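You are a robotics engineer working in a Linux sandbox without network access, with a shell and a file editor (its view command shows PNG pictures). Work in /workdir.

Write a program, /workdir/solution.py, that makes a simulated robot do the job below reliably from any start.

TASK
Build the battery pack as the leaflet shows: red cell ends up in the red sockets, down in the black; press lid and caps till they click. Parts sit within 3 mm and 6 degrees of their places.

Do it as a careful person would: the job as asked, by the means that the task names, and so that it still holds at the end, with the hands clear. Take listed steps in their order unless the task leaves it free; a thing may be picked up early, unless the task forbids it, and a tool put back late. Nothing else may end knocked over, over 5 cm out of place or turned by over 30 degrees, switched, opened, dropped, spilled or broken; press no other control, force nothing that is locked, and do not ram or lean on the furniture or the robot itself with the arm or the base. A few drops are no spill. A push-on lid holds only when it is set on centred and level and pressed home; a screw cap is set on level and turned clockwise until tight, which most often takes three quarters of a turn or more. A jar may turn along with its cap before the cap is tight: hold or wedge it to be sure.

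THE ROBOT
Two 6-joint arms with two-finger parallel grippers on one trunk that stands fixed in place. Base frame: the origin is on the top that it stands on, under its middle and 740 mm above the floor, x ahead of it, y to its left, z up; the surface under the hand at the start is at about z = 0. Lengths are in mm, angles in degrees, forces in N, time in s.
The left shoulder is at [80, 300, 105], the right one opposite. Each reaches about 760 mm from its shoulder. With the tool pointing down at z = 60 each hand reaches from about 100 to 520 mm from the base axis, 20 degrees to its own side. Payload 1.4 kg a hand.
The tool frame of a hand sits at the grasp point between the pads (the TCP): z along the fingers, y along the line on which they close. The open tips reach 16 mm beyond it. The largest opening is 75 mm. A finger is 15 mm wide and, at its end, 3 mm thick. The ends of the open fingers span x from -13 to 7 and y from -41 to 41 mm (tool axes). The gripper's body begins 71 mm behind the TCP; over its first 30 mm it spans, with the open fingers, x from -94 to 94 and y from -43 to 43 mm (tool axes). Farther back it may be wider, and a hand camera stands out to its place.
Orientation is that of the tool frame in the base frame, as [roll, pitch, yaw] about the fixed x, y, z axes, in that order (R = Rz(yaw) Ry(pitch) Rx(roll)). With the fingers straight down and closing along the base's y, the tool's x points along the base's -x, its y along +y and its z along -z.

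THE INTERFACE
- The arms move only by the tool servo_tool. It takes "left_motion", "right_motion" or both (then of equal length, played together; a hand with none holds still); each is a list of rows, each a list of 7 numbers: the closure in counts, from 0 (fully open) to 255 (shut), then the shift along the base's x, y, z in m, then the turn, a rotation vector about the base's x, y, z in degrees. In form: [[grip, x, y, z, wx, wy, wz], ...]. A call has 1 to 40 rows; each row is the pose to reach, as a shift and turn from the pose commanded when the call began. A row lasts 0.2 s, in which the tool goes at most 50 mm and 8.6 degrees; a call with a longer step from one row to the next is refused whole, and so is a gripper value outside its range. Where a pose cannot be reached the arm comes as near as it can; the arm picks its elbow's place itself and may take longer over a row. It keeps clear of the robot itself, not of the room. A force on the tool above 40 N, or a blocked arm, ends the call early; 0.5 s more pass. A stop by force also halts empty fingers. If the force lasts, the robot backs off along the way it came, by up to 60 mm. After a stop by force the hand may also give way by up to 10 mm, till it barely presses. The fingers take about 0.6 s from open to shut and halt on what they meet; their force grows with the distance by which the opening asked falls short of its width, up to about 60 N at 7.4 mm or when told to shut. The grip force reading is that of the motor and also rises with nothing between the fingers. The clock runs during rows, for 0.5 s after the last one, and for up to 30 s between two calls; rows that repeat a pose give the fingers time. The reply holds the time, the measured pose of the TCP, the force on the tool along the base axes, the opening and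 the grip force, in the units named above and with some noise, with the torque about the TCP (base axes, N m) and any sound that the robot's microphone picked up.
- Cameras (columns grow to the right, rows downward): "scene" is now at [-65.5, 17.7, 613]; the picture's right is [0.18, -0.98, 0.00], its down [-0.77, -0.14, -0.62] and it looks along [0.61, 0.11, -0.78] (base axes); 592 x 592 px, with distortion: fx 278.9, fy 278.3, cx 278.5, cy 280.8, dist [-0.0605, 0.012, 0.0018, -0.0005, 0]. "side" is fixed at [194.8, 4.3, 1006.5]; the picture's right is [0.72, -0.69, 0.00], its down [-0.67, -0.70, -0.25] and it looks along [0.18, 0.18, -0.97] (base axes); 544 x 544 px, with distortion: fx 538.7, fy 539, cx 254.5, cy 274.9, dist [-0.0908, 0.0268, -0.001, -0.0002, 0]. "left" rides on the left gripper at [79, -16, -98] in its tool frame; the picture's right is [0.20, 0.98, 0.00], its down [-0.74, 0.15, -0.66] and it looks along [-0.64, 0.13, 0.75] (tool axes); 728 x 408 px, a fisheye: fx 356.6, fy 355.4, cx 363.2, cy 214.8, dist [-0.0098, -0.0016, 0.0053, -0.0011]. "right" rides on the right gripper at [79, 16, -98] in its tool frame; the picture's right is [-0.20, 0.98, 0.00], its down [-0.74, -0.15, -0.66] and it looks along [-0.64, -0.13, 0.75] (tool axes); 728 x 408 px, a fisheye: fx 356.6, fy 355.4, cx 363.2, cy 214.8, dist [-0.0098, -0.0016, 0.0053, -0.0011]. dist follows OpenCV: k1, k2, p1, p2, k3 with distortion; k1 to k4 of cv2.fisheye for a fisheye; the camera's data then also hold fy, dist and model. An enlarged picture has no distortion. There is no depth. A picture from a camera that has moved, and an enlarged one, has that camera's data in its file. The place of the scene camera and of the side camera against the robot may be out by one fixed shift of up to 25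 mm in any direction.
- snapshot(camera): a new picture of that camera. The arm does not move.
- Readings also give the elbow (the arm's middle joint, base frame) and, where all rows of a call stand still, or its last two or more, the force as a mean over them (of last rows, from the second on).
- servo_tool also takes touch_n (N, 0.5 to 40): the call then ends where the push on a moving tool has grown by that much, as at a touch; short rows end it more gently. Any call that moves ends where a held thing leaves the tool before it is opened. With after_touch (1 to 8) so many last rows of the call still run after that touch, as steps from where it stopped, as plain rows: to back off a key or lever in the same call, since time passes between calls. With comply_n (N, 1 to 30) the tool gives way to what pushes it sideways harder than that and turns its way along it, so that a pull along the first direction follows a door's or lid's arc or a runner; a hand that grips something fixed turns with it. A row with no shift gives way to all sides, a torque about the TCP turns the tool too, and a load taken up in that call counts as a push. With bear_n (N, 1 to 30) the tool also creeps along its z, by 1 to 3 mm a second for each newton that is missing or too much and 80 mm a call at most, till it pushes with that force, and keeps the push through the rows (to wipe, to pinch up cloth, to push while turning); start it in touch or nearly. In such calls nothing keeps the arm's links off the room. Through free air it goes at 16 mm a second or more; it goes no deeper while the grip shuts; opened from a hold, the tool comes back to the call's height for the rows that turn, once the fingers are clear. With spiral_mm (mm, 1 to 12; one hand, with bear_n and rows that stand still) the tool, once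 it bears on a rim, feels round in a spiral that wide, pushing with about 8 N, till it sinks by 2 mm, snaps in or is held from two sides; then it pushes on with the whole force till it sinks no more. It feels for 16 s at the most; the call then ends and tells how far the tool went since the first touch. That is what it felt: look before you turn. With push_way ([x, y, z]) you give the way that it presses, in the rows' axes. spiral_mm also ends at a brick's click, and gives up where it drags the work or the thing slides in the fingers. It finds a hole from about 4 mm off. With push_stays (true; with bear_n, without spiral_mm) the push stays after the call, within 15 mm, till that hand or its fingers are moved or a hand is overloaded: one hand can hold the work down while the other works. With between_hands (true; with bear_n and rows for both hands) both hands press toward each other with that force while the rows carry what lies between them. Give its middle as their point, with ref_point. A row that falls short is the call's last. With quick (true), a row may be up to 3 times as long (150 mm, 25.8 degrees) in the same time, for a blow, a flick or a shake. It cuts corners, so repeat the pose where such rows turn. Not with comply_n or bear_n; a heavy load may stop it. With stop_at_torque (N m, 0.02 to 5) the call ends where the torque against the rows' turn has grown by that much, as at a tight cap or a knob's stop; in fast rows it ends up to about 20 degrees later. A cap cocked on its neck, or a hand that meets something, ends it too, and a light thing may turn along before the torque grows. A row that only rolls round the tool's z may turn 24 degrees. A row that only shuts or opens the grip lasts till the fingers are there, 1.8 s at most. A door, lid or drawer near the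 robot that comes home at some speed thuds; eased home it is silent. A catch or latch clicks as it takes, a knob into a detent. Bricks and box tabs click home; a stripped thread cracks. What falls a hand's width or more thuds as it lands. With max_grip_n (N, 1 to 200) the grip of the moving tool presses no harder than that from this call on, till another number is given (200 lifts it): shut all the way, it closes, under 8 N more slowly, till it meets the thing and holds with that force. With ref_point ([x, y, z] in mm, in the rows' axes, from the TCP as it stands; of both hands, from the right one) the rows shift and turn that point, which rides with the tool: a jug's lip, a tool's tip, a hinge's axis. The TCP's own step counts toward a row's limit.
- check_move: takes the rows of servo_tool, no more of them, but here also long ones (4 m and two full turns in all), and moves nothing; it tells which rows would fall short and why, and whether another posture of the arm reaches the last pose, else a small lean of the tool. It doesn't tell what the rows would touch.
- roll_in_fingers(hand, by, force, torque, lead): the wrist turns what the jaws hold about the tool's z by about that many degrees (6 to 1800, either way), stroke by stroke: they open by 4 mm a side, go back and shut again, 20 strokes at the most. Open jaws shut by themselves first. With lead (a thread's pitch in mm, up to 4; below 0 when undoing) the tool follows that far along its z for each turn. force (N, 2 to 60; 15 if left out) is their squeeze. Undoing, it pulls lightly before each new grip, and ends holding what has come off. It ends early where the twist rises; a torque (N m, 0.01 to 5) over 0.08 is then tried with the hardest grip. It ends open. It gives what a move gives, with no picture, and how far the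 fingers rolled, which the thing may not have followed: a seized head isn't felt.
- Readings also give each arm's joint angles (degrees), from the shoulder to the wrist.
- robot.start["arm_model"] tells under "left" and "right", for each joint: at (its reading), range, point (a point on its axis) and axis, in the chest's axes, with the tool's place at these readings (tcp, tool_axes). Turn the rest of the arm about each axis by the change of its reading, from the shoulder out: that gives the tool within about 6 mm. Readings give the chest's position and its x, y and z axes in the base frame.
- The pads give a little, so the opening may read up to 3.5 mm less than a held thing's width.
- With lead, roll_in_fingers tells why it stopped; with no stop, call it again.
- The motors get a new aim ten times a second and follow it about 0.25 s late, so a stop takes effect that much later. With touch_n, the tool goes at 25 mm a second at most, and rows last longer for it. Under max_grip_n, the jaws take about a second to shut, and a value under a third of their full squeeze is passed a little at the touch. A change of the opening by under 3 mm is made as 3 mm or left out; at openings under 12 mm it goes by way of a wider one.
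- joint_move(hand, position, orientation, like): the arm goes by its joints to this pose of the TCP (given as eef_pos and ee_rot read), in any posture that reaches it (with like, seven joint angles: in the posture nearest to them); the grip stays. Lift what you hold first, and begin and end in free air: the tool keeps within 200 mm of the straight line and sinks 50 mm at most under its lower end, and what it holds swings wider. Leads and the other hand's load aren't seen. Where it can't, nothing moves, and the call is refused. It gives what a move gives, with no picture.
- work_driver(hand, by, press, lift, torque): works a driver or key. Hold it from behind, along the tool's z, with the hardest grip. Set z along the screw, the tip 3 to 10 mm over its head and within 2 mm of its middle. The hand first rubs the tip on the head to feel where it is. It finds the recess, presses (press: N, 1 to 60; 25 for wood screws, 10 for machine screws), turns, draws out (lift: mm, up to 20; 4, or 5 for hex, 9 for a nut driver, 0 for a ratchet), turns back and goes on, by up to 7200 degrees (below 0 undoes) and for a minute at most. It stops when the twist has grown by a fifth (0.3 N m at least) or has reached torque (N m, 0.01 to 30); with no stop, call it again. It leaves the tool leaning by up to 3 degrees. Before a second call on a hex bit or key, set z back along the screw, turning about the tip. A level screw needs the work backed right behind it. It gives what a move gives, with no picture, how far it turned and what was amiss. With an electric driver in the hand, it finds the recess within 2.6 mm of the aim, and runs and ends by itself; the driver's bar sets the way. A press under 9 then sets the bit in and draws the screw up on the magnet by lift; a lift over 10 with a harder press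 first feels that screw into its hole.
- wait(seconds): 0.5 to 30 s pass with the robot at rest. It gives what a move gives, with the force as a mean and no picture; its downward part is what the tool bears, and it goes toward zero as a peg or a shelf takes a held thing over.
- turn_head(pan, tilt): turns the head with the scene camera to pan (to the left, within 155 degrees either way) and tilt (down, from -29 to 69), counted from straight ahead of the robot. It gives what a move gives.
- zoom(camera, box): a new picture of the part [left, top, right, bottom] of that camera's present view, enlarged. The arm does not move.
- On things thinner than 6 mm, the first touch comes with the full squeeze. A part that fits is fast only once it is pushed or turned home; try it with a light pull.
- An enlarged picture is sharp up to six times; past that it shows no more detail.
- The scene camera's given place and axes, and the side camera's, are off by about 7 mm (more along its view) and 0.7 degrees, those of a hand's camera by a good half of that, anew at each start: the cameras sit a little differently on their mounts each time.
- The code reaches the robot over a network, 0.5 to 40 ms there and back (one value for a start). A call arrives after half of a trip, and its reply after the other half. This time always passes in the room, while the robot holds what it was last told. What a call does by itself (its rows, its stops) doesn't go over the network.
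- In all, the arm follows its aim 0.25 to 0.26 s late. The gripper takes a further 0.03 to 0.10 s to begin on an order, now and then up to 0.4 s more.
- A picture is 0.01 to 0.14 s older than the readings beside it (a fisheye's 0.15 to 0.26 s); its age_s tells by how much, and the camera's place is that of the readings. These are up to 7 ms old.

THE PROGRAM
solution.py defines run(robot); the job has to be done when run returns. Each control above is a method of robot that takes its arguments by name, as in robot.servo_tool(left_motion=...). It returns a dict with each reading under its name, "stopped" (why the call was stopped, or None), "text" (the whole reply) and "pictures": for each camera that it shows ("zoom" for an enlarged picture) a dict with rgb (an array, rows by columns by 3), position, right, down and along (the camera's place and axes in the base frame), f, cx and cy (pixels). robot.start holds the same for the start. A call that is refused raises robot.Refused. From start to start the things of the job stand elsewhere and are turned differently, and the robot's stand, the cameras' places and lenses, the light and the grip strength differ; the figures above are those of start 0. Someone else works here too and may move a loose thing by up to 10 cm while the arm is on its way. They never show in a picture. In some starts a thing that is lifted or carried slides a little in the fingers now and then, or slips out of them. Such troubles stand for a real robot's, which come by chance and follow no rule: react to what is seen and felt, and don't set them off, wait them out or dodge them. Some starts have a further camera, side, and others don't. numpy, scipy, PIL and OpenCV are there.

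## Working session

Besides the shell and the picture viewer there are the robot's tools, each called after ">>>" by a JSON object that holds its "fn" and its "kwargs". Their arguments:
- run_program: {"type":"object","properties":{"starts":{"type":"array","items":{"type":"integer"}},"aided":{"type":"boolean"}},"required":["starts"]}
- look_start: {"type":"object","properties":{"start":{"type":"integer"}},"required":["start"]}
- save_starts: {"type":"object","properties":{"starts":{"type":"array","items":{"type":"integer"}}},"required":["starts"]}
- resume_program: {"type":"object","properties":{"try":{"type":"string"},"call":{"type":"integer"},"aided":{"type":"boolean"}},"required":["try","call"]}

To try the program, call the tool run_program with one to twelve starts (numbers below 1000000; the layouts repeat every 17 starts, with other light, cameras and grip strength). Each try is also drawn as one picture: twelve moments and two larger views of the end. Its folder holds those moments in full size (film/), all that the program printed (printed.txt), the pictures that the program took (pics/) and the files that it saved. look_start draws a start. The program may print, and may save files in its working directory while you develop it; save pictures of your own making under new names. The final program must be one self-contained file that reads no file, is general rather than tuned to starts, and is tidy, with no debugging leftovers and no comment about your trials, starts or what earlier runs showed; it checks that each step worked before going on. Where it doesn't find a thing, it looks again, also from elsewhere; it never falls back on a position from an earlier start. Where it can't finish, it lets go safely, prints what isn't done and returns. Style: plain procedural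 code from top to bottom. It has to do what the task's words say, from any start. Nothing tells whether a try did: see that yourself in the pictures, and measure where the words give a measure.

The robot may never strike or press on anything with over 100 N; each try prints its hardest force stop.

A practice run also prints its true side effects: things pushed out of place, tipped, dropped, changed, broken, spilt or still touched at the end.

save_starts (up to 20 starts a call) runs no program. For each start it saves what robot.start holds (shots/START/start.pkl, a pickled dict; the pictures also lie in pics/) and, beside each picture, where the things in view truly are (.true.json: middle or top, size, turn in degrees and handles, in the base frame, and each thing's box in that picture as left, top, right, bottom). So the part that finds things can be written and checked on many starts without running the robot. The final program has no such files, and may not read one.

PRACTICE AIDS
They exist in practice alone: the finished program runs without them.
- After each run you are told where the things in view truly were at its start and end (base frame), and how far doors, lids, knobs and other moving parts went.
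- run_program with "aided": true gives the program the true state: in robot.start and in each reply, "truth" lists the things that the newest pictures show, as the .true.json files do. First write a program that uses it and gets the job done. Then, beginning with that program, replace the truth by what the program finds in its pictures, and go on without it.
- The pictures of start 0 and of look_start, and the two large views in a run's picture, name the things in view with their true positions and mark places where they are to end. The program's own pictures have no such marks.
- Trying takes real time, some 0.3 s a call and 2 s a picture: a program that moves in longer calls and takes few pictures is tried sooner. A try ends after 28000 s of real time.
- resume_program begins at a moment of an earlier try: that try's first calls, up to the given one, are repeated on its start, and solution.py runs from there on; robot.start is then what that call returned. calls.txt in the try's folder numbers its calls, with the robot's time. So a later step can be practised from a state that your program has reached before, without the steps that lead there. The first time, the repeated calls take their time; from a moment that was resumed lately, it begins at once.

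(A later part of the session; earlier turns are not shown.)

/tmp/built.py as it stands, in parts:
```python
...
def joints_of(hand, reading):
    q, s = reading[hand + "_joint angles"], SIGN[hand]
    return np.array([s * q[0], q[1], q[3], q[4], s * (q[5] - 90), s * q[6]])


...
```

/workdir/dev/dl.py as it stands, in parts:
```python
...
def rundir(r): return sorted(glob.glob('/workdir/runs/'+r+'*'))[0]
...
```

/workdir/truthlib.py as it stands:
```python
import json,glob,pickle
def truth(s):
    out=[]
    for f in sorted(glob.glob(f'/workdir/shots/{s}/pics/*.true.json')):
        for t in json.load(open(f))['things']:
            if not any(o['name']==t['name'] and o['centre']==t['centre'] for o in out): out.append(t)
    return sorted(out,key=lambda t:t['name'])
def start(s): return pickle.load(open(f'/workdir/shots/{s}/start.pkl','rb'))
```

```bash
cd /workdir/dev; cat p7_room.py
```

```text
# ---------------------------------------------------------------- keeping clear: balls on the arm against solids

FAR = 60.0
WALL = shape([box("any", (-WALL_BEHIND - 200, -WALL_BEHIND), (-1200, 1200), (0, 1000)),
              box("any", (-WALL_BEHIND, 30), (-1200, 1200), (690, 1000))])


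def balls_along(a, b, radius, count):
    return np.c_[np.linspace(a, b, count), np.full(count, float(radius))]


def finger_balls():
    """For the finger on the +y side, with its pad at y = 0. The farther from the tip, the more margin they have."""
    heights, heels, outers = np.array(FINGER)[::-1].T
    balls, z = [], 14.6
    while z > -66:
        heel, inner, outer = np.interp(z, heights, heels), 0.09 + 0.048 * (16 - z), np.interp(z, heights, outers)
        r = (outer - inner) / 2
        y, pitch = inner + r, max(1.7 * r, 3.6)
        balls.append(balls_along((heel + r, y, z), (6.5 - r, y, z), 1.1 * r + 0.02 * (16 - z), int((6.5 - heel - 2 * r) / pitch) + 2))
        z -= pitch
    return np.vstack(balls)


FINGER_BALLS = finger_balls()
ARM_BALLS = (balls_along((0, 0, 120), (0, 0, 264), 55, 4),
             np.vstack([balls_along((-10, 0, 10), (-55, 0, 45), 70, 2), balls_along((-60, 0, 100), (-60, 0, 245), 56, 4)]),
             np.vstack([balls_along((-62, 0, z), (5, 0, z), 48, 3) for z in (45, 80)]))


def gripper_balls(hand, opening):
    y = 17 * SIGN[hand]
    return np.vstack([balls_along((x, -max(opening / 2 + 14, 33), -82), (x, max(opening / 2 + 14, 33), -82), 19, 5)
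                      for x in (-83, -57, -31, -5)]
                     + [balls_along((x, -opening / 2 - 14, -61), (x, opening / 2 + 14, -61), 12, 5) for x in (-86, -68)]
                     + [balls_along((-44, 0, -112), (-44, 0, -140), 40, 2), balls_along((-84, -10, -112), (-84, 10, -112), 21, 2),
                        balls_along((5, 0, -124), (70, y, -116), 13, 5), [[87, y, -108, 20]]])


def hand_balls(hand, opening):
    finger = FINGER_BALLS + [0, opening / 2, 0, 0]
    return np.vstack([finger, finger * [1, -1, 1, 1], gripper_balls(hand, opening)])


def main_faces(s):
    """Fourteen faces that enclose a solid, each as unlike the earlier ones as can be."""
    if "main" not in s:
        flatness = np.sum(np.abs(s["points"] @ s["faces"][:, :3].T + s["faces"][:, 3]) < 1e-3, 0)
        size = np.array([np.ptp(s["points"][np.abs(s["points"] @ f[:3] + f[3]) < 1e-3], axis=0).sum() for f in s["faces"]])
        chosen = [int(np.argmax(size * flatness))]
        while len(chosen) < 14:
            unlike = np.clip(1 - (s["faces"][:, :3] @ s["faces"][chosen, :3].T).max(1), 0, 0.25)
            chosen.append(int(np.argmax(unlike * size)))
        s["main"] = s["faces"][chosen]
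    return s["main"]


def packed(scene):
    solids = [(s, T, inv(T)) for form, T in scene for s in form["solids"] if not s["mark"]]
    return dict(faces=np.array([main_faces(s) @ back for s, _, back in solids], np.float32),
                middles=np.array([apply(T, s["middle"]) for s, T, _ in solids], np.float32),
                radii=np.array([s["radius"] for s, _, _ in solids], np.float32))


def distances(points, radii, solids, far=FAR):
    """For each group of balls (first axis): the least distance to the solids, up to far."""
    flat_points = points.reshape(-1, 3).astype(np.float32)
    out = np.full(len(flat_points), far, np.float32)
    radii = np.broadcast_to(radii, points.shape[:-1]).ravel()
    if len(flat_points):
        low, high = flat_points.min(0), flat_points.max(0)
        reach = solids["radii"] + radii.max() + far
        near = np.linalg.norm(np.clip(solids["middles"], low, high) - solids["middles"], axis=1) < reach
        squares = np.einsum("ij,ij->i", flat_points, flat_points)
        for faces, middle, radius in zip(solids["faces"][near], solids["middles"][near], solids["radii"][near]):
            k = np.flatnonzero(squares - flat_points @ (2 * middle) + middle @ middle < (radii + (radius + far)) ** 2)
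            out[k] = np.minimum(out[k], (faces[:, :3] @ flat_points[k].T + faces[:, 3:]).max(0) - radii[k])
    return out.reshape(len(points), -1).min(1, initial=far)


def obstacles(hand, without=()):
    """All that a hand has to keep clear of while the other is parked, bar the bench top and its own arm."""
    other = HANDS[1 - HANDS.index(hand)]
    parked = frames_at(other, ARMS[other]["park"])
    parts = [part for part, t in zip(whole_scene(), THINGS) if t["on"] not in HANDS and t["name"] not in without]
    parts += list(zip(LINKS[other], parked)) + [(fingers_of(other), parked[3]), (STANDS, np.eye(4))]
    return packed(parts + ([(WALL, place_of(named("leaflet")))] if named("leaflet") else []))


OWN_LINKS = [packed([(form, np.eye(4))]) for form in LINKS["left"][:2]]


def carried(T, points):
    return points[:, :3].astype(np.float32) @ T[:, :3, :3].transpose(0, 2, 1).astype(np.float32) + T[:, None, :3, 3].astype(np.float32)


def rough_errors(hand):
    e = ERROR[hand]
    return (shift(*FOOT[hand]) @ twist(e[:6]) @ shift(*-FOOT[hand]),
            e[6:12] + e[12:18] * joint_axes(hand, backward(hand, ARMS[hand]["read"])[0])[1])


def postures(hand, T):
    """Joint readings, near enough for planning, at which the tool is truly at T, and the room left in the joints."""
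    foot, offsets = rough_errors(hand)
    return backward(hand, inv(foot) @ T, offsets)


def frames_at(hand, Q):
    foot, offsets = rough_errors(hand)
    return foot @ links(hand, Q + offsets)


def clearance(hand, Q, balls, solids, far=FAR):
    """For many postures: the least distance to anything, and the height of the hand's lowest point."""
    F = frames_at(hand, Q)
    points = np.concatenate([carried(F[:, i], b) for i, b in enumerate(ARM_BALLS + (balls,))], 1)
    radii = np.concatenate([b[:, 3] for b in ARM_BALLS + (balls,)]).astype(np.float32)
    height = (points[..., 2] - radii).min(1)
    clear = np.minimum(distances(points, radii, solids, far), height)
    bulky = balls[balls[:, 3] > 8]
    for i, link in enumerate(OWN_LINKS):
        own = distances(carried(inv(F[:, i]) @ F[:, 3], bulky), bulky[:, 3], link, 12.0) - 4
        clear = np.minimum(clear, np.where(own < 8, own, far))
    return clear, height


def held_by(hand):
    return next((thing for thing in THINGS if thing["on"] == hand), None)


def loaded_balls(hand, opening):
    balls, thing = hand_balls(hand, opening), held_by(hand)
    if thing:
        points = np.vstack([SKINS[thing["kind"]]["points"][:70], SHAPES[thing["kind"]]["points"][::5]])
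        balls = np.vstack([balls, np.c_[apply(thing["T"], points), np.ones(len(points))]])
    return balls


def resampled(way, count):
    lengths = np.r_[0, np.cumsum(np.abs(np.diff(way, axis=0) * [1, 1, 0.8, 0.5, 0.5, 0.3]).max(1) + 1e-6)]
    at = np.linspace(0, 1, count)
    at = 0.5 * at + 0.25 * (1 - np.cos(np.pi * at))
    return np.array([np.interp(at * lengths[-1], lengths, joint) for joint in way.T]).T, lengths[-1]


def route(hand, goal, opening):
    """Postures by way of which the arm gets to a posture: high over the work and well clear of all. None if there are none."""
    rng, here = np.random.default_rng(0), backward(hand, ARMS[hand]["read"])[0]
    balls, solids = loaded_balls(hand, opening), obstacles(hand)
    end_clear, end_height = clearance(hand, np.array([here, goal]), balls, solids)
    ends = frames_at(hand, np.array([here, goal]))[:, 3]
    low, high = LIMITS[hand][0] + 4, LIMITS[hand][1] - 4
    low[2] = 30

    def price(way):
        Q, length = resampled(way, int(np.clip(resampled(way, 2)[1] / 2.5, 8, 45)))
        clear, height = clearance(hand, Q, balls, solids, 40.0)
        T = frames_at(hand, Q)[:, 3]
        away = np.array([np.linalg.norm(T[:, :2, 3] - E[:2, 3], axis=1) + angle(T[:, :3, 1], E[:3, 1]) for E in ends]).T
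        must = np.minimum(12, (end_clear + 0.25 * away).min(1) - 1.5)
        near = np.maximum(np.minimum(40, (end_clear + 0.8 * away).min(1)) - clear, 0)
        low_down = np.maximum(np.minimum(110, (end_height + 1.2 * away).min(1)) - height, 0)
        faults = near.max() + near.mean() + 0.5 * low_down.max() + 1e3 * np.any(clear < must) + 20 * np.maximum(must - clear, 0).sum()
        return faults + 0.15 * length + 0.03 * np.maximum(height - 160, 0).max(), faults

    best = np.array([here, goal])
    cost, faults = price(best)
    for attempt in range(400):
        if faults < (6 if attempt < 25 else 20 if attempt < 70 else 1e3):
            break
        if attempt % 2 and len(best) > 2:
            vias = best[1:-1] + rng.normal(size=(len(best) - 2, 6)) * rng.uniform(2, 10)
        else:
            lift = rng.normal([0, -18, 0, 0, 0, 0], np.array([3, 9, 12, 10, 6, 3]) * (1 + attempt / 60))
            share = np.array([[rng.uniform(0, 0.25)], [rng.uniform(0.75, 1)]])
            vias = here + share * (goal - here) + lift * rng.uniform(0.5, 1.2, (2, 1))
        way = np.vstack([here, np.clip(vias, low, high), goal])
        new_cost, new_faults = price(way)
        if new_cost < cost:
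            best, cost, faults = way, new_cost, new_faults
    trace("route", hand, "attempts", attempt, "faults", round(float(faults)), "ends", end_clear)
    return best if faults < 1e3 else None
```

```bash
cd /workdir/dev; ls ../runs/025_start74 | head -30; grep -nE "^ ?(504|505|506|507|508)\b" ../runs/025_start74/calls.txt | cut -c1-300; cat dl.py | head -120
```

```text
calls.txt
film
film.png
log.pkl
pics
printed.txt
solution.py
trace.txt
504:504 921.1 s servo_tool
505:505 922.4 s servo_tool
506:506 927.1 s servo_tool
507:507 932.8 s servo_tool
508:508 934.1 s servo_tool
# development helpers
import json,glob,pickle,sys,os
sys.path.insert(0,'/workdir/dev'); sys.path.insert(0,'/workdir')
from p0_base import *
for _f in sorted(glob.glob("/workdir/dev/p[1-9A-Z]_*.py")): exec(compile(open(_f).read(),_f,"exec"))
from truthlib import truth,start
np.set_printoptions(precision=2,suppress=True,linewidth=170)
def loadpic(f):
    f=f.replace('.png','').replace('.json','')
    p=json.load(open(f+'.json')); p={k:(np.array(v) if isinstance(v,list) else v) for k,v in p.items()}
    p['rgb']=cv2.imread(f+'.png')[:,:,::-1].copy(); return p
def rectify(pic,CT,xr,yr,z,s):
    xs=np.arange(xr[0],xr[1],1/s); ys=np.arange(yr[1],yr[0],-1/s)
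    X,Y=np.meshgrid(xs,ys); P=np.stack([X,Y,np.full_like(X,z)],-1)
    uv=project(pic,apply(CT,P)).astype(np.float32)
    return cv2.remap(pic['rgb'],uv[...,0],uv[...,1],cv2.INTER_CUBIC)
def save(f,im): cv2.imwrite(f,np.ascontiguousarray(im[:,:,::-1]))
def grid(ims,n):
    h=max(i.shape[0] for i in ims); w=max(i.shape[1] for i in ims)
    ims=[np.pad(i,((0,h-i.shape[0]),(0,w-i.shape[1]),(0,0))) for i in ims]
    while len(ims)%n: ims.append(np.zeros_like(ims[0]))
    return np.vstack([np.hstack(ims[i:i+n]) for i in range(0,len(ims),n)])
def gamma(im,g=0.6): return (255*(im/255.)**g).astype(np.uint8)
def tool(az,tilt,roll,p):
    # tool pointing down, leaned by tilt toward azimuth az, rolled
    return shift(*p)@turn(EZ,az)@turn(EY,180-tilt)@turn(EZ,roll)
def rows_to(A,B,grip,n=None,step=25,rs=6,hold=0):
    d,a=gap(A,B); n=n or max(1,int(np.ceil(max(d/step,a/rs))))
    out=[]
    for i in range(1,n+1):
        T=blend(A,B,i/n); out.append([grip,*((T[:3,3]-A[:3,3])/1000),*rotvec(T[:3,:3]@A[:3,:3].T)])
    return [[float(v) for v in r] for r in out+[out[-1]]*hold]

def overlay(pic,C,scene,movers,res=None,s=1,im=None):
    if im is None:
        im=gamma(pic['rgb']); im=cv2.resize(im,None,fx=s,fy=s,interpolation=cv2.INTER_CUBIC) if s!=1 else im.copy()
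    if res is None:
        e=visible_edges(pic,C,scene,movers,2000)
        if e is None: return im
        px=e['px']; col=[(0,255,255)]*len(px)
    else:
        px=project(pic,apply(inv(C)@res['move'],res['edges']['P0'])) if 'P0' in res['edges'] else res['edges']['px']
        col=[(0,255,0) if f>0.3 else (255,0,255) for f in res['found']]
    for u,c in zip(px,col):
        x,y=np.round((u+0.5)*s-0.5).astype(int); im[max(y,0):y+1+(s>1),max(x,0):x+1+(s>1)]=c
    return im
from scipy.spatial import cKDTree
def shapefit(build,par,views,free,iters=4,cov=np.diag([3,3,3,2,2,2.])**2,reach=(5,4,3,2.5,2.5,2.5),sig=3.0):
    """views: dicts with pic, C, T, others (list), arg (passed to build)"""
    par=dict(par); p0=dict(par)
    for it in range(iters):
        cache={}
        Hs=np.eye(len(free))/sig**2; g=np.array([p0[k]-par[k] for k in free])/sig**2; sh=[];rms=[]
        for v in views:
            a=v.get('arg')
            if a not in cache:
                S=build(par,a); D=[]
                for k in free:
                    S2=build({**par,k:par[k]+0.02},a)
                    key=lambda e:np.c_[e[:,:3],np.abs(e[:,3:6]),e[:,6:9]+e[:,9:12]]
                    j=cKDTree(key(S2['edges'])).query(key(S['edges']))[1]
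                    d=(S2['edges'][j,:3]-S['edges'][:,:3]); d-=S['edges'][:,3:6]*np.sum(d*S['edges'][:,3:6],1)[:,None]
                    d[np.linalg.norm(d,axis=1)>0.1]=0
                    D.append(d/0.02)
                cache[a]=(S,np.stack(D,-1),cKDTree(S['edges'][:,:3]))
            S,D,tree=cache[a]; pic,C=v['pic'],v['C']; cv=v.get('cov',cov)
            v.setdefault('T0',v['T'])
            r=fit(pic,C,[(S,v['T'])]+v.get('others',[]),[0],v['T'],cv,search=it==0)
            if r is None: continue
            v['T']=T=r['move']@v['T']; v['res']=r
            e=visible_edges(pic,C,[(S,T)]+v.get('others',[]),[0],900)
            if e is None or r['share']<0.3: continue
            off,tr,unk=find_edges(pic,e,e['px'],reach[it])
            J=pixel_slopes(pic,C,T,e['P']); A=np.einsum('ni,nij->nj',e['n'],J)
            B=np.einsum('nj,njk->nk',A[:,:3],D[tree.query(apply(inv(T),e['P']))[1]])
            w=tr*np.where(unk,0.4,1)/(1+(off/(0.6*reach[it]))**2)**2*0.5
            K=np.linalg.inv(cv); AA=A.T@(A*w[:,None])+K; AB=A.T@(B*w[:,None]); ga=A.T@(w*off)-K@untwist(inv(v['T0'])@T)
            Hs+=B.T@(B*w[:,None])-AB.T@np.linalg.solve(AA,AB); g+=B.T@(w*off)-AB.T@np.linalg.solve(AA,ga)
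            sh.append(r['share']); rms.append(np.sqrt(np.sum(w*off**2)/w.sum()))
        d=np.linalg.solve(Hs,g)
        for k,x in zip(free,d): par[k]+=x
        print(it,len(sh),'share',np.round(np.mean(sh),3),'rms',np.round(np.mean(rms),3))
    print({k:f'{par[k]:.2f}±{s:.2f}' for k,s in zip(free,np.sqrt(np.diag(np.linalg.inv(Hs))))})
    return par
def bench(s):
    cs=[t for t in truth(s%17) if t['name']=='pack cell' and t['tilt']==180]
    c=np.mean([t['centre'] for t in cs],0); return flat(c[0],c[1],cs[0]['yaw'])
KIND={'cell holder':'holder','pack cell':'cell','contact bridge':'bridge','balancer board':'board','pack lid':'lid','red terminal cap':'red_cap'}
def true_pose(t):
    k=KIND[t['name']]; c=np.array(t['centre'],float); R=turn(EZ,t['yaw'])
    if k=='cell': return k,shift(c[0],c[1],c[2]-0.5)@R@turn(EX,t['tilt'])
    if k in('holder','bridge','lid'): return k,shift(c[0],c[1],t['foot_top_z'][0])@R
    if k=='board': return k,shift(*c)@R@turn(EY,90)@shift(0,0,-28)
    return k,shift(*c)@R@turn(EX,90)
def reset():
    THINGS.clear(); ERROR.clear(); NOW.clear(); BELIEF.update(cov=np.zeros((0,0)),rows={})
def survey_log(s):
    L=pickle.load(open(glob.glob(f'/workdir/runs/0[01][019]_start{s}/log.pkl')[0],'rb'))
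    for p in [L['wide']]+L['tiles']+L['near']: p['camera']='scene'
    return L
def load_cal(s):
    c=pickle.load(open('/workdir/dev/cal17.pkl','rb'))[s]
    reset(); L=survey_log(s); begin(L['start']); ERROR['scene']=c['err']
    for k,T in c['things']: add_thing(k,T,variances(.3,.3,.15,.15,.15,.3))
    b=bench(s); add_thing('rack',b,variances(1,1,.15,.15,.15,1))
    for p in [L['wide']]+L['tiles']+L['near']: develop(p,c['white'])
    return L
def best_pic(pics,P):
    return min(pics,key=lambda p:np.linalg.norm(project(p,apply(inv(eye_of(p)),P))-296))
TRACE=[None]
LOG=[]   # recorded calls
SNAP=[]  # (call number, pic meta, belief) for drawing
def truth_errors():
    tr=next((r['truth'] for _,_,r in LOG[::-1] if 'truth' in r),None)
    return tr
VIEWS={}
STATES={}
KEPT=('NOW','THINGS','ASIDE','ERROR','ARMS','BELIEF','BARE','WHITES','MEMORY','GHOSTS')
def trace(*a,pic=None,seen=None,state=False,view=None,keep=False):
    if keep:
```

```bash
cd /workdir/dev; cat p0_base.py p1_kin.py
```

```text
import numpy as np
import cv2
from scipy.spatial import ConvexHull
from scipy.spatial.transform import Rotation

EX, EY, EZ = np.eye(3)


# ---------------------------------------------------------------- poses (4 x 4, mm)

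def unit(v):
    v = np.asarray(v, float)
    return v / np.maximum(np.linalg.norm(v, axis=-1, keepdims=True), 1e-12)


def pose(R=None, p=(0, 0, 0)):
    T = np.eye(4)
    if R is not None:
        T[:3, :3] = R
    T[:3, 3] = p
    return T


def shift(x, y, z):
    return pose(None, (x, y, z))


def turn(axis, degrees):
    return pose(Rotation.from_rotvec(unit(axis) * np.radians(degrees)).as_matrix())


def flat(x, y, yaw, z=0.0):
    return shift(x, y, z) @ turn(EZ, yaw)


def inv(T):
    return np.linalg.inv(T)


def apply(T, points):
    return np.asarray(points, float) @ T[:3, :3].T + T[:3, 3]


def rotvec(R):
    return Rotation.from_matrix(R[..., :3, :3]).as_rotvec(degrees=True)


def twist(v):
    """Pose from a shift (mm) and a rotation vector (degrees)."""
    return pose(Rotation.from_rotvec(v[3:], degrees=True).as_matrix(), v[:3])


def untwist(T):
    return np.r_[T[:3, 3], rotvec(T)]


def gap(A, B):
    """Distance and angle between two poses."""
    return np.linalg.norm(A[:3, 3] - B[:3, 3]), np.linalg.norm(rotvec(A[:3, :3] @ B[:3, :3].T))


def yaw_of(T):
    return np.degrees(np.arctan2(T[1, 0], T[0, 0]))


def angle(a, b):
    return np.degrees(np.arccos(np.clip(np.sum(unit(a) * unit(b), axis=-1), -1, 1)))


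def wrap(a, period=360.0):
    return (a + period / 2) % period - period / 2


def blend(A, B, t):
    R = Rotation.from_rotvec(t * rotvec(B[:3, :3] @ A[:3, :3].T), degrees=True).as_matrix() @ A[:3, :3]
    return pose(R, A[:3, 3] + t * (B[:3, 3] - A[:3, 3]))


# ---------------------------------------------------------------- cameras

def camera_pose(pic):
    U, _, Vt = np.linalg.svd(np.c_[pic["right"], pic["down"], pic["along"]])
    return pose(U @ Vt, pic["position"])


def project(pic, P):
    """Pixels of points that are given in the camera's frame."""
    x, y, z = P[..., 0], P[..., 1], P[..., 2]
    k = pic.get("dist")
    if pic.get("model") == "fisheye":
        r = np.maximum(np.hypot(x, y), 1e-9)
        t = np.minimum(np.arctan2(r, z), 1.6)
        t2 = t * t
        s = t * (1 + t2 * (k[0] + t2 * (k[1] + t2 * (k[2] + t2 * k[3])))) / r
        u, v = x * s, y * s
    else:
        z = np.maximum(z, 1e-3)
        u, v = np.clip(x / z, -50, 50), np.clip(y / z, -50, 50)
        if k is not None:
            r2 = np.minimum(u * u + v * v, 4.0)
            s = 1 + r2 * (k[0] + r2 * (k[1] + r2 * k[4]))
            u, v = (u * s + 2 * k[2] * u * v + k[3] * (r2 + 2 * u * u),
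                    v * s + k[2] * (r2 + 2 * v * v) + 2 * k[3] * u * v)
    return np.stack([pic["f"] * u + pic["cx"], pic.get("fy", pic["f"]) * v + pic["cy"]], -1)


def rays(pic, pixels):
    """Unit directions, in the camera's frame, of the given pixels."""
    pixels = np.asarray(pixels, float).reshape(-1, 1, 2)
    K = np.array([[pic["f"], 0, pic["cx"]], [0, pic.get("fy", pic["f"]), pic["cy"]], [0, 0, 1]])
    if pic.get("model") == "fisheye":
        uv = (pixels[:, 0] - K[:2, 2]) / K[[0, 1], [0, 1]]
        d = np.maximum(np.linalg.norm(uv, axis=1), 1e-9)
        t, k = d.copy(), pic["dist"]
        for _ in range(6):
            t2 = t * t
            t = d / (1 + t2 * (k[0] + t2 * (k[1] + t2 * (k[2] + t2 * k[3]))))
        return np.c_[uv * (np.sin(t) / d)[:, None], np.cos(t)]
    uv = cv2.undistortPoints(pixels, K, np.asarray(pic.get("dist", np.zeros(5)), float))[:, 0]
    return unit(np.c_[uv, np.ones(len(uv))])


def on_level(pic, C, pixels, z):
    """Where pixels of a camera at pose C meet the level z."""
    d = rays(pic, pixels) @ C[:3, :3].T
    return C[:3, 3] + d * ((z - C[2, 3]) / np.minimum(d[:, 2], -1e-3))[:, None]


# ---------------------------------------------------------------- the arms' kinematics
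# Joints as used here: swing, shoulder, elbow, wrist pitch, wrist yaw, roll; alike for both arms.

HANDS = ("left", "right")
FOOT = {"left": np.array([60.0, 300.0, 105.0]), "right": np.array([60.0, -300.0, 105.0])}
SIGN = {"left": -1.0, "right": 1.0}
SHOULDER_OUT, UPPER_ARM, FOREARM, FOREARM_UP, WRIST = 20.0, 264.0, 245.0, 60.0, 73.95
TCP_AT = np.array([44.0, 0.0, 166.3])
LIMITS = {"left": np.array([[-173, -88, 2, -88, -88, -118], [148, 118, 175, 88, 88, 118]], float),
          "right": np.array([[-148, -88, 2, -88, -88, -118], [173, 118, 175, 88, 88, 118]], float)}


def joints_of(hand, reading):
    q, s = reading[hand + "_joint angles"], SIGN[hand]
    return np.array([s * q[0], q[1], q[3], q[4], s * (q[5] - 90), s * q[6]])


def pose_of(hand, reading):
    return pose(Rotation.from_euler("xyz", reading[hand + "_ee_rot"], degrees=True).as_matrix(),
                reading[hand + "_eef_pos"])


def spin(axis, degrees):
    a = np.radians(degrees)
    R = np.zeros(np.shape(a) + (3, 3))
    i, j = (axis + 1) % 3, (axis + 2) % 3
    R[..., axis, axis] = 1
    R[..., i, i] = R[..., j, j] = np.cos(a)
    R[..., j, i] = np.sin(a)
    R[..., i, j] = -R[..., j, i]
    return R


def links(hand, q):
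    """Frames of upper arm, forearm, wrist and tool, for one or many postures."""
    q = np.asarray(q, float)
    F = np.zeros(q.shape[:-1] + (4, 4, 4))
    F[..., 3, 3] = 1
    R = spin(2, q[..., 0])
    p = FOOT[hand] + R[..., 0] * SHOULDER_OUT
    for i, step in enumerate(([0, 0, UPPER_ARM], [-FOREARM_UP, 0, FOREARM], [0, 0, WRIST])):
        R = R @ spin(1, q[..., i + 1])
        F[..., i, :3, :3], F[..., i, :3, 3] = R, p
        p = p + R @ np.array(step, float)
    R = R @ spin(0, q[..., 4]) @ spin(2, q[..., 5])
    F[..., 3, :3, :3], F[..., 3, :3, 3] = R, p + R @ TCP_AT
    return F


def forward(hand, q):
    return links(hand, q)[..., 3, :, :]


def backward(hand, T, offsets=np.zeros(6)):
    """Postures for one or many tool poses, and the degrees left to the nearest limit (below 0: out of reach)."""
    R = T[..., :3, :3]
    w = T[..., :3, 3] - R @ TCP_AT - FOOT[hand]
    swing = np.degrees(np.arctan2(w[..., 1], w[..., 0]))
    M = spin(2, -swing) @ R
    yaw = np.degrees(np.arcsin(np.clip(-M[..., 1, 2], -1, 1)))
    roll = np.degrees(np.arctan2(M[..., 1, 0], M[..., 1, 1]))
    pitch = np.arctan2(M[..., 0, 2], M[..., 2, 2])
    x = np.hypot(w[..., 0], w[..., 1]) - SHOULDER_OUT - WRIST * np.sin(pitch)
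    z = w[..., 2] - WRIST * np.cos(pitch)
    fore = np.hypot(FOREARM, FOREARM_UP)
    c = (x * x + z * z - UPPER_ARM ** 2 - fore ** 2) / (2 * UPPER_ARM * fore)
    bend = np.arccos(np.clip(c, -1, 1))
    shoulder = np.degrees(np.arctan2(x, z) - np.arctan2(fore * np.sin(bend), UPPER_ARM + fore * np.cos(bend)))
    elbow = np.degrees(bend + np.arctan2(FOREARM_UP, FOREARM))
    q = np.stack([swing, shoulder, elbow, wrap(np.degrees(pitch) - shoulder - elbow), yaw, roll], -1) - offsets
    room = np.minimum(q - LIMITS[hand][0], LIMITS[hand][1] - q).min(-1)
    room = np.minimum(room, np.where(c > 1, -10 - 100 * (c - 1), (np.degrees(bend) - max(offsets[2], 0) - 10) / 2))
    return q, np.minimum(room, (np.hypot(w[..., 0], w[..., 1]) - 30) / 4)
```

```bash
cd /workdir/dev; sed -n 120,200p dl.py; cat sim.py | head -40
```

```text
    if keep:
        NOW.pop('pictures',None); [MEMORY.pop(h,None) for h in HANDS]
        STATES[len(LOG)]=pickle.dumps({**{k:globals()[k] for k in KEPT if k in globals()},'head':ROBOT['head']}); return
    if pic is not None: pic['n']=len(LOG)
    if view is not None:
        VIEWS[view['n']]=dict(meta={k:v for k,v in view.items() if k not in('rgb','fine','colours')},C=eye_of(view),things=[(t['name'],t['kind'],place_of(t)) for t in THINGS],
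            links={h:true_links(h) for h in HANDS},jaws={h:NOW[h+'_grip_width'] for h in HANDS})
        return
    if TRACE[0] is None: return
    print('[%d]'%len(LOG),*a,file=TRACE[0],flush=True)
    if state and truth_errors():
        out=[]; d0=0
        for t in truth_errors():
            if t['name'] not in KIND: continue
            k=KIND[t['name']]; c=[x for x in THINGS if x['kind']==k]
            if not c: out.append(k+' none'); continue
            P=[apply(place_of(x),SHAPES[k]['middle']) for x in c]; i=np.argmin(np.linalg.norm(np.array(P)-t['centre'],axis=1))
            d=P[i]-t['centre']
            if k=='holder': d0=d*[1,1,0]
            if c[i]['name'] in [x for x in a if isinstance(x,str)] or np.linalg.norm(d-d0)>7: out.append(f"{c[i]['name']} err {(d-d0).round(1)} true {t['centre']} tilt {t['tilt']}")
        print('    TRUTH',' | '.join(out),file=TRACE[0],flush=True)
class Recorder:
    def __init__(s,robot): s.robot=robot; s.start=robot.start; s.Refused=robot.Refused
    def __getattr__(s,name):
        def f(**k):
            r=getattr(s.robot,name)(**k)
            LOG.append((name,k,{**r,'pictures':{c:{a:b for a,b in p.items() if a!='rgb'} for c,p in r.get('pictures',{}).items()}}))
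            return r
        return f
class Replay:
    def __init__(s,d,end=10**9):
        s.d=d; s.start,s.log=pickle.load(open(d+'/log.pkl','rb'))[:2]; s.end=end; LOG.clear()
    class Refused(Exception): pass
    def __getattr__(s,name):
        def f(**k):
            i=len(LOG)
            if i>=min(s.end,len(s.log)): raise StopIteration
            n,k0,r=s.log[i]; assert n==name,(i,n,name); LOG.append(s.log[i])
            return {**r,'pictures':{c:{**p,'rgb':logpic(s.d,i+1)} for c,p in r['pictures'].items()}}
        return f
_PICS={}
def logpic(d,n):
    if d not in _PICS:
        log=pickle.load(open(d+'/log.pkl','rb'))[1]
        fs=sorted([f for f in glob.glob(d+'/pics/*.png') if not os.path.basename(f).startswith('000_')],key=lambda f:int(os.path.basename(f).split('_')[0]))
        ns=[i+1 for i,(c,k,r) in enumerate(log) if r['pictures']]
        _PICS[d]=dict(zip(ns,fs[len(fs)-len(ns):]))
    return cv2.imread(_PICS[d][n])[:,:,::-1].copy()
def restore(d,n):
    S=pickle.loads(pickle.load(open(d+'/log.pkl','rb'))[3][n]); ROBOT['head']=S.pop('head')
    for k,v in S.items():
        g=globals()[k]
        if isinstance(g,dict): g.clear(); g.update(v)
        else: g[:]=v
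    NOW.setdefault('clicks',0)
    for t in THINGS: t.update({'clicked':t['kind']=='lid' and bool(t['seat']),'sense':0.,'failures':0,'sure':True,**t})
def dev_run(robot,resume=None,exp=None):
    import time,traceback
    TRACE[0]=open('trace.txt','w'); t0=time.time()
    try:
        if resume:
            restore(rundir(resume[0]),resume[1]); ROBOT['robot']=Recorder(robot); LOG.extend([('none',{},{'pictures':{}})]*resume[1])
            if exp: exec(compile(open('/workdir/dev/'+exp).read(),exp,'exec'),globals())
            else: work(); finish()
        else:
            if exp: exec(compile(open('/workdir/dev/'+exp).read(),exp,'exec'),globals())
            run(Recorder(robot))
    except Exception: print(traceback.format_exc()[-700:])
    pickle.dump((robot.start,LOG,VIEWS,STATES),open('log.pkl','wb'))
    print('calls',len(LOG),'real',round(time.time()-t0),'clock',NOW.get('clock'))


def rundir(r): return sorted(glob.glob('/workdir/runs/'+r+'*'))[0]
def load_view(d,n,V=None):
    V=V or pickle.load(open(d+'/log.pkl','rb'))[2]; v=V[n]
    pic=dict(v['meta'],rgb=logpic(d,n)); develop(pic,pic['white'])
    scene=[(SHAPES[k],T) for _,k,T in v['things']]+[(fingers_shape(max(v['jaws'][h],0)),v['links'][h][3]) for h in HANDS]+[p for h in HANDS for p in zip(LINKS[h],v['links'][h])]
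    return pic,v['C'],scene,[t[0] for t in v['things']]
# offline layouts
from dl import *
import dl
def state_dir(s):
    ds=[d for d in sorted(glob.glob('/workdir/runs/*_start*')) if int(d.split('/')[-1][:3])>=14 and int(d.split('start')[1])%17==s and os.path.exists(d+'/log.pkl')]
    for d in ds[::-1]:
        L=pickle.load(open(d+'/log.pkl','rb'))
        if len(L)>3 and L[3] and L[1][0][0]!='none': return d,min(L[3])
def layout(s):
    restore(*state_dir(s))
RGB=dict(table=(235,225,200),grey=(120,120,125),black=(20,20,20),red=(220,40,40),teal=(20,150,160),yellow=(230,200,30),orange=(240,130,20),green=(30,140,60),silver=(190,190,200),gold=(200,170,60),wood=(200,150,90),grip=(70,70,70),white=(255,255,255),ink=(100,100,200),any=(150,120,150))
def top(box=(0,-700,820,700),s=0.6,extra=()):
    xs,ys=np.meshgrid(np.arange(box[2],box[0],-1/s),np.arange(box[3],box[1],-1/s),indexing='ij')
    eye=np.array([(box[0]+box[2])/2,(box[1]+box[3])/2,2e4]); d=unit(np.stack([xs,ys,0*xs],-1).reshape(-1,3)-eye)
    dep,paint,body,nrm=cast(whole_scene()[:len(THINGS)]+[(STANDS,np.eye(4))]+list(extra),eye,d)
    im=np.array([RGB[p] for p in PAINTS],float)[paint]*(0.5+0.5*nrm[:,2:])
    im[(body<0)&~BARE[bench_cells(eye+d*dep[:,None])]]*=0.8
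    return im.reshape(xs.shape+(3,)).astype(np.uint8)
if __name__=='__main__':
    ims=[]
    for a in sys.argv[1:]:
        layout(int(a)); im=top(); cv2.putText(im,a,(4,20),0,0.7,(0,0,255),2); ims.append(im)
    save('/tmp/a.png',grid(ims,2))
```

```bash
cd /workdir/dev; cat > t26.py <<'E'
from dl import *
d=rundir(sys.argv[1]); L=pickle.load(open(d+'/log.pkl','rb'))[1]
for n in range(int(sys.argv[2]),int(sys.argv[3])+1):
    c,k,r=L[n-1]
    if c!='servo_tool': continue
    hand='left' if 'left_motion' in k else 'right'
    rows=np.array(k[hand+'_motion'])
    print(n,hand,len(rows),'q',joints_of(hand,r),'pos',r[hand+'_eef_pos'],'lastrow',rows[-1,1:4]*1000,rows[-1,4:],r['stopped'], r.get('heard'))
    if r['stopped']: print(r['text'][:700])
E
OMP_NUM_THREADS=1 python t26.py 025_start74 503 511
```

```text
504 right 6 q [49.2 71.  19.8 38.  43.1 29.6] pos [562.0, 132.3, 86.1] lastrow [ 1.09 -1.26 17.42] [ 0.46 -1.61  0.73] None None
505 right 4 q [49.2 71.  20.  38.  43.1 29.6] pos [562.0, 132.2, 85.4] lastrow [0. 0. 0.] [0. 0. 0.] None None
506 right 25 q [49.2 71.  19.1 39.2 42.8 29.7] pos [561.1, 131.0, 87.5] lastrow [-161.38  -93.13  207.19] [-30.8    1.43  26.03] None None
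507 right 25 q [ 58.   32.8 127.6 -46.8  27.5 -76.3] pos [412.8, 48.5, 26.1] lastrow [-196.32 -132.25 -172.56] [-80.95  -0.79  81.25] stopped in row 25 (right hand): the force on the tool passed its limit at 42 N (the readings are from after the stop); the commanded pose is now the measured one None
clock: 932.8
left_eef_pos: [306.4, 246.9, 338.0]
left_ee_rot: [179.5, 47.3, 167.4]
left_ft_force: [-0.4, -0.1, -0.4]
left_ft_torque: [0.01, 0.02, -0.01]
left_grip_width: 19.9
left_grip_force: 0.0
left_joint angles: [12.3, -20.2, 0.0, 78.3, 74.6, 90.3, -0.2]
left_elbow: [-9.1, 314.9, 352.9]
right_eef_pos: [412.8, 48.5, 26.1]
right_ee_rot: [-110.8, 2.2, -62.4]
right_ft_force: [-2.5, -1.9, 5.3]
right_ft_torque: [-0.06, 0.06, 0.0]
right_grip_width: 43.3
right_grip_force: 29.3
right_joint angles: [58.0, 32.8, 0.0, 127.6, -46.8, 117.5, -76.3]
right_elbow: [145.9, -162.1, 327.1]
right joints allow a turn about the tool's z of: [190.0, -40.0]
chest position: [0.2, -0.1, 105.2]
chest axes: [[1.0, 0.0
508 right 4 q [ 58.   32.7 127.6 -46.7  27.4 -76.3] pos [412.7, 48.7, 26.1] lastrow [0. 0. 0.] [0. 0. 0.] None None
509 right 25 q [ 71.8 -19.8 132.9  25.3  29.4 -86.3] pos [270.1, -44.5, 163.3] lastrow [-138.22  -90.24  153.12] [-27.95   1.97  17.24] None None
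510 right 21 q [ 89.3  -7.4 143.4  46.4  25.3 -89.6] pos [173.1, -110.8, 27.3] lastrow [ -97.12  -65.69 -136.9 ] [-44.62  10.41  20.82] None None
```

```bash
cd /workdir/dev; cat > t27.py <<'E'
from dl import *
import re,collections
cnt=collections.Counter()
for d in sorted(glob.glob('/workdir/runs/02[2-5]_start*')):
    if not os.path.exists(d+'/log.pkl'): continue
    L=pickle.load(open(d+'/log.pkl','rb'))[1]
    for i,(c,k,r) in enumerate(L):
        if c!='servo_tool': continue
        for key in r:
            if not re.match(r'(left|right)_|chest|clock|head|text|pictures|stopped|truth|heard|(left|right) joints allow',key):
                cnt[key]+=1
                if cnt[key]<14: print(os.path.basename(d),i+1,key,str(r[key])[:260])
print(cnt)
d=rundir('025_start74'); L=pickle.load(open(d+'/log.pkl','rb'))[1]
print(L[505][2]['text']); print(np.array(L[505][1]['right_motion'])[:6]*[1,1e3,1e3,1e3,1,1,1])
E
OMP_NUM_THREADS=1 python t27.py
```

```text
025_start72 971 stops so far 1, the hardest at 42 N
025_start72 972 stops so far 1, the hardest at 42 N
025_start72 973 stops so far 1, the hardest at 42 N
025_start72 975 stops so far 1, the hardest at 42 N
025_start72 977 stops so far 1, the hardest at 42 N
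025_start72 979 stops so far 1, the hardest at 42 N
025_start72 981 stops so far 1, the hardest at 42 N
025_start72 982 stops so far 1, the hardest at 42 N
025_start72 983 stops so far 1, the hardest at 42 N
025_start72 984 stops so far 1, the hardest at 42 N
025_start72 985 stops so far 1, the hardest at 42 N
025_start72 986 stops so far 1, the hardest at 42 N
025_start72 987 stops so far 1, the hardest at 42 N
025_start74 504 right hand out of reach, approached as far as the arm can row 2 (row 2: the arm is stretched; short by 5.0 mm and 0.0 degrees)
025_start74 506 right hand out of reach, approached as far as the arm can row 2 (row 2: the arm is stretched; short by 8.0 mm and 2.0 degrees)
Counter({'stops so far': 297, 'right hand out of reach, approached as far as the arm can': 2})
clock: 927.1
left_eef_pos: [306.4, 247.0, 338.0]
left_ee_rot: [179.5, 47.3, 167.4]
left_ft_force: [0.4, -0.4, -0.7]
left_ft_torque: [0.0, 0.01, -0.04]
left_grip_width: 19.9
left_grip_force: 0.1
left_joint angles: [12.3, -20.2, 0.0, 78.3, 74.6, 90.3, -0.2]
left_elbow: [-9.8, 314.8, 352.9]
right_eef_pos: [561.1, 131.0, 87.5]
right_ee_rot: [178.8, 62.3, 177.6]
right_ft_force: [-2.5, -1.9, -0.4]
right_ft_torque: [0.01, -0.02, 0.01]
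right_grip_width: 43.1
right_grip_force: 28.6
right_joint angles: [49.2, 71.0, 0.0, 19.1, 39.2, 132.8, 29.7]
right_elbow: [236.0, -96.2, 191.1]
right hand out of reach, approached as far as the arm can: row 2 (row 2: the arm is stretched; short by 8.0 mm and 2.0 degrees)
right joints allow a turn about the tool's z of: [80.0, 0.0]
chest position: [0.2, -0.1, 105.2]
chest axes: [[1.0, 0.0, 0.0], [0.0, 1.0, 0.0], [0.0, 0.0, 1.0]]
head pan, tilt: [-1.7, 58.8]
[[255.    -2.19   0.71   0.2   -0.97   1.69  -0.39]
 [255.    -4.36  -0.35   8.36  -1.32   1.6   -0.02]
 [255.    -6.79  -1.62  17.09  -1.69   1.49   0.37]
 [255.    -9.49  -3.11  26.38  -2.09   1.38   0.79]
 [255.   -12.48  -4.86  36.18  -2.52   1.26   1.24]
 [255.   -15.78  -6.9   46.49  -2.97   1.13   1.71]]
```

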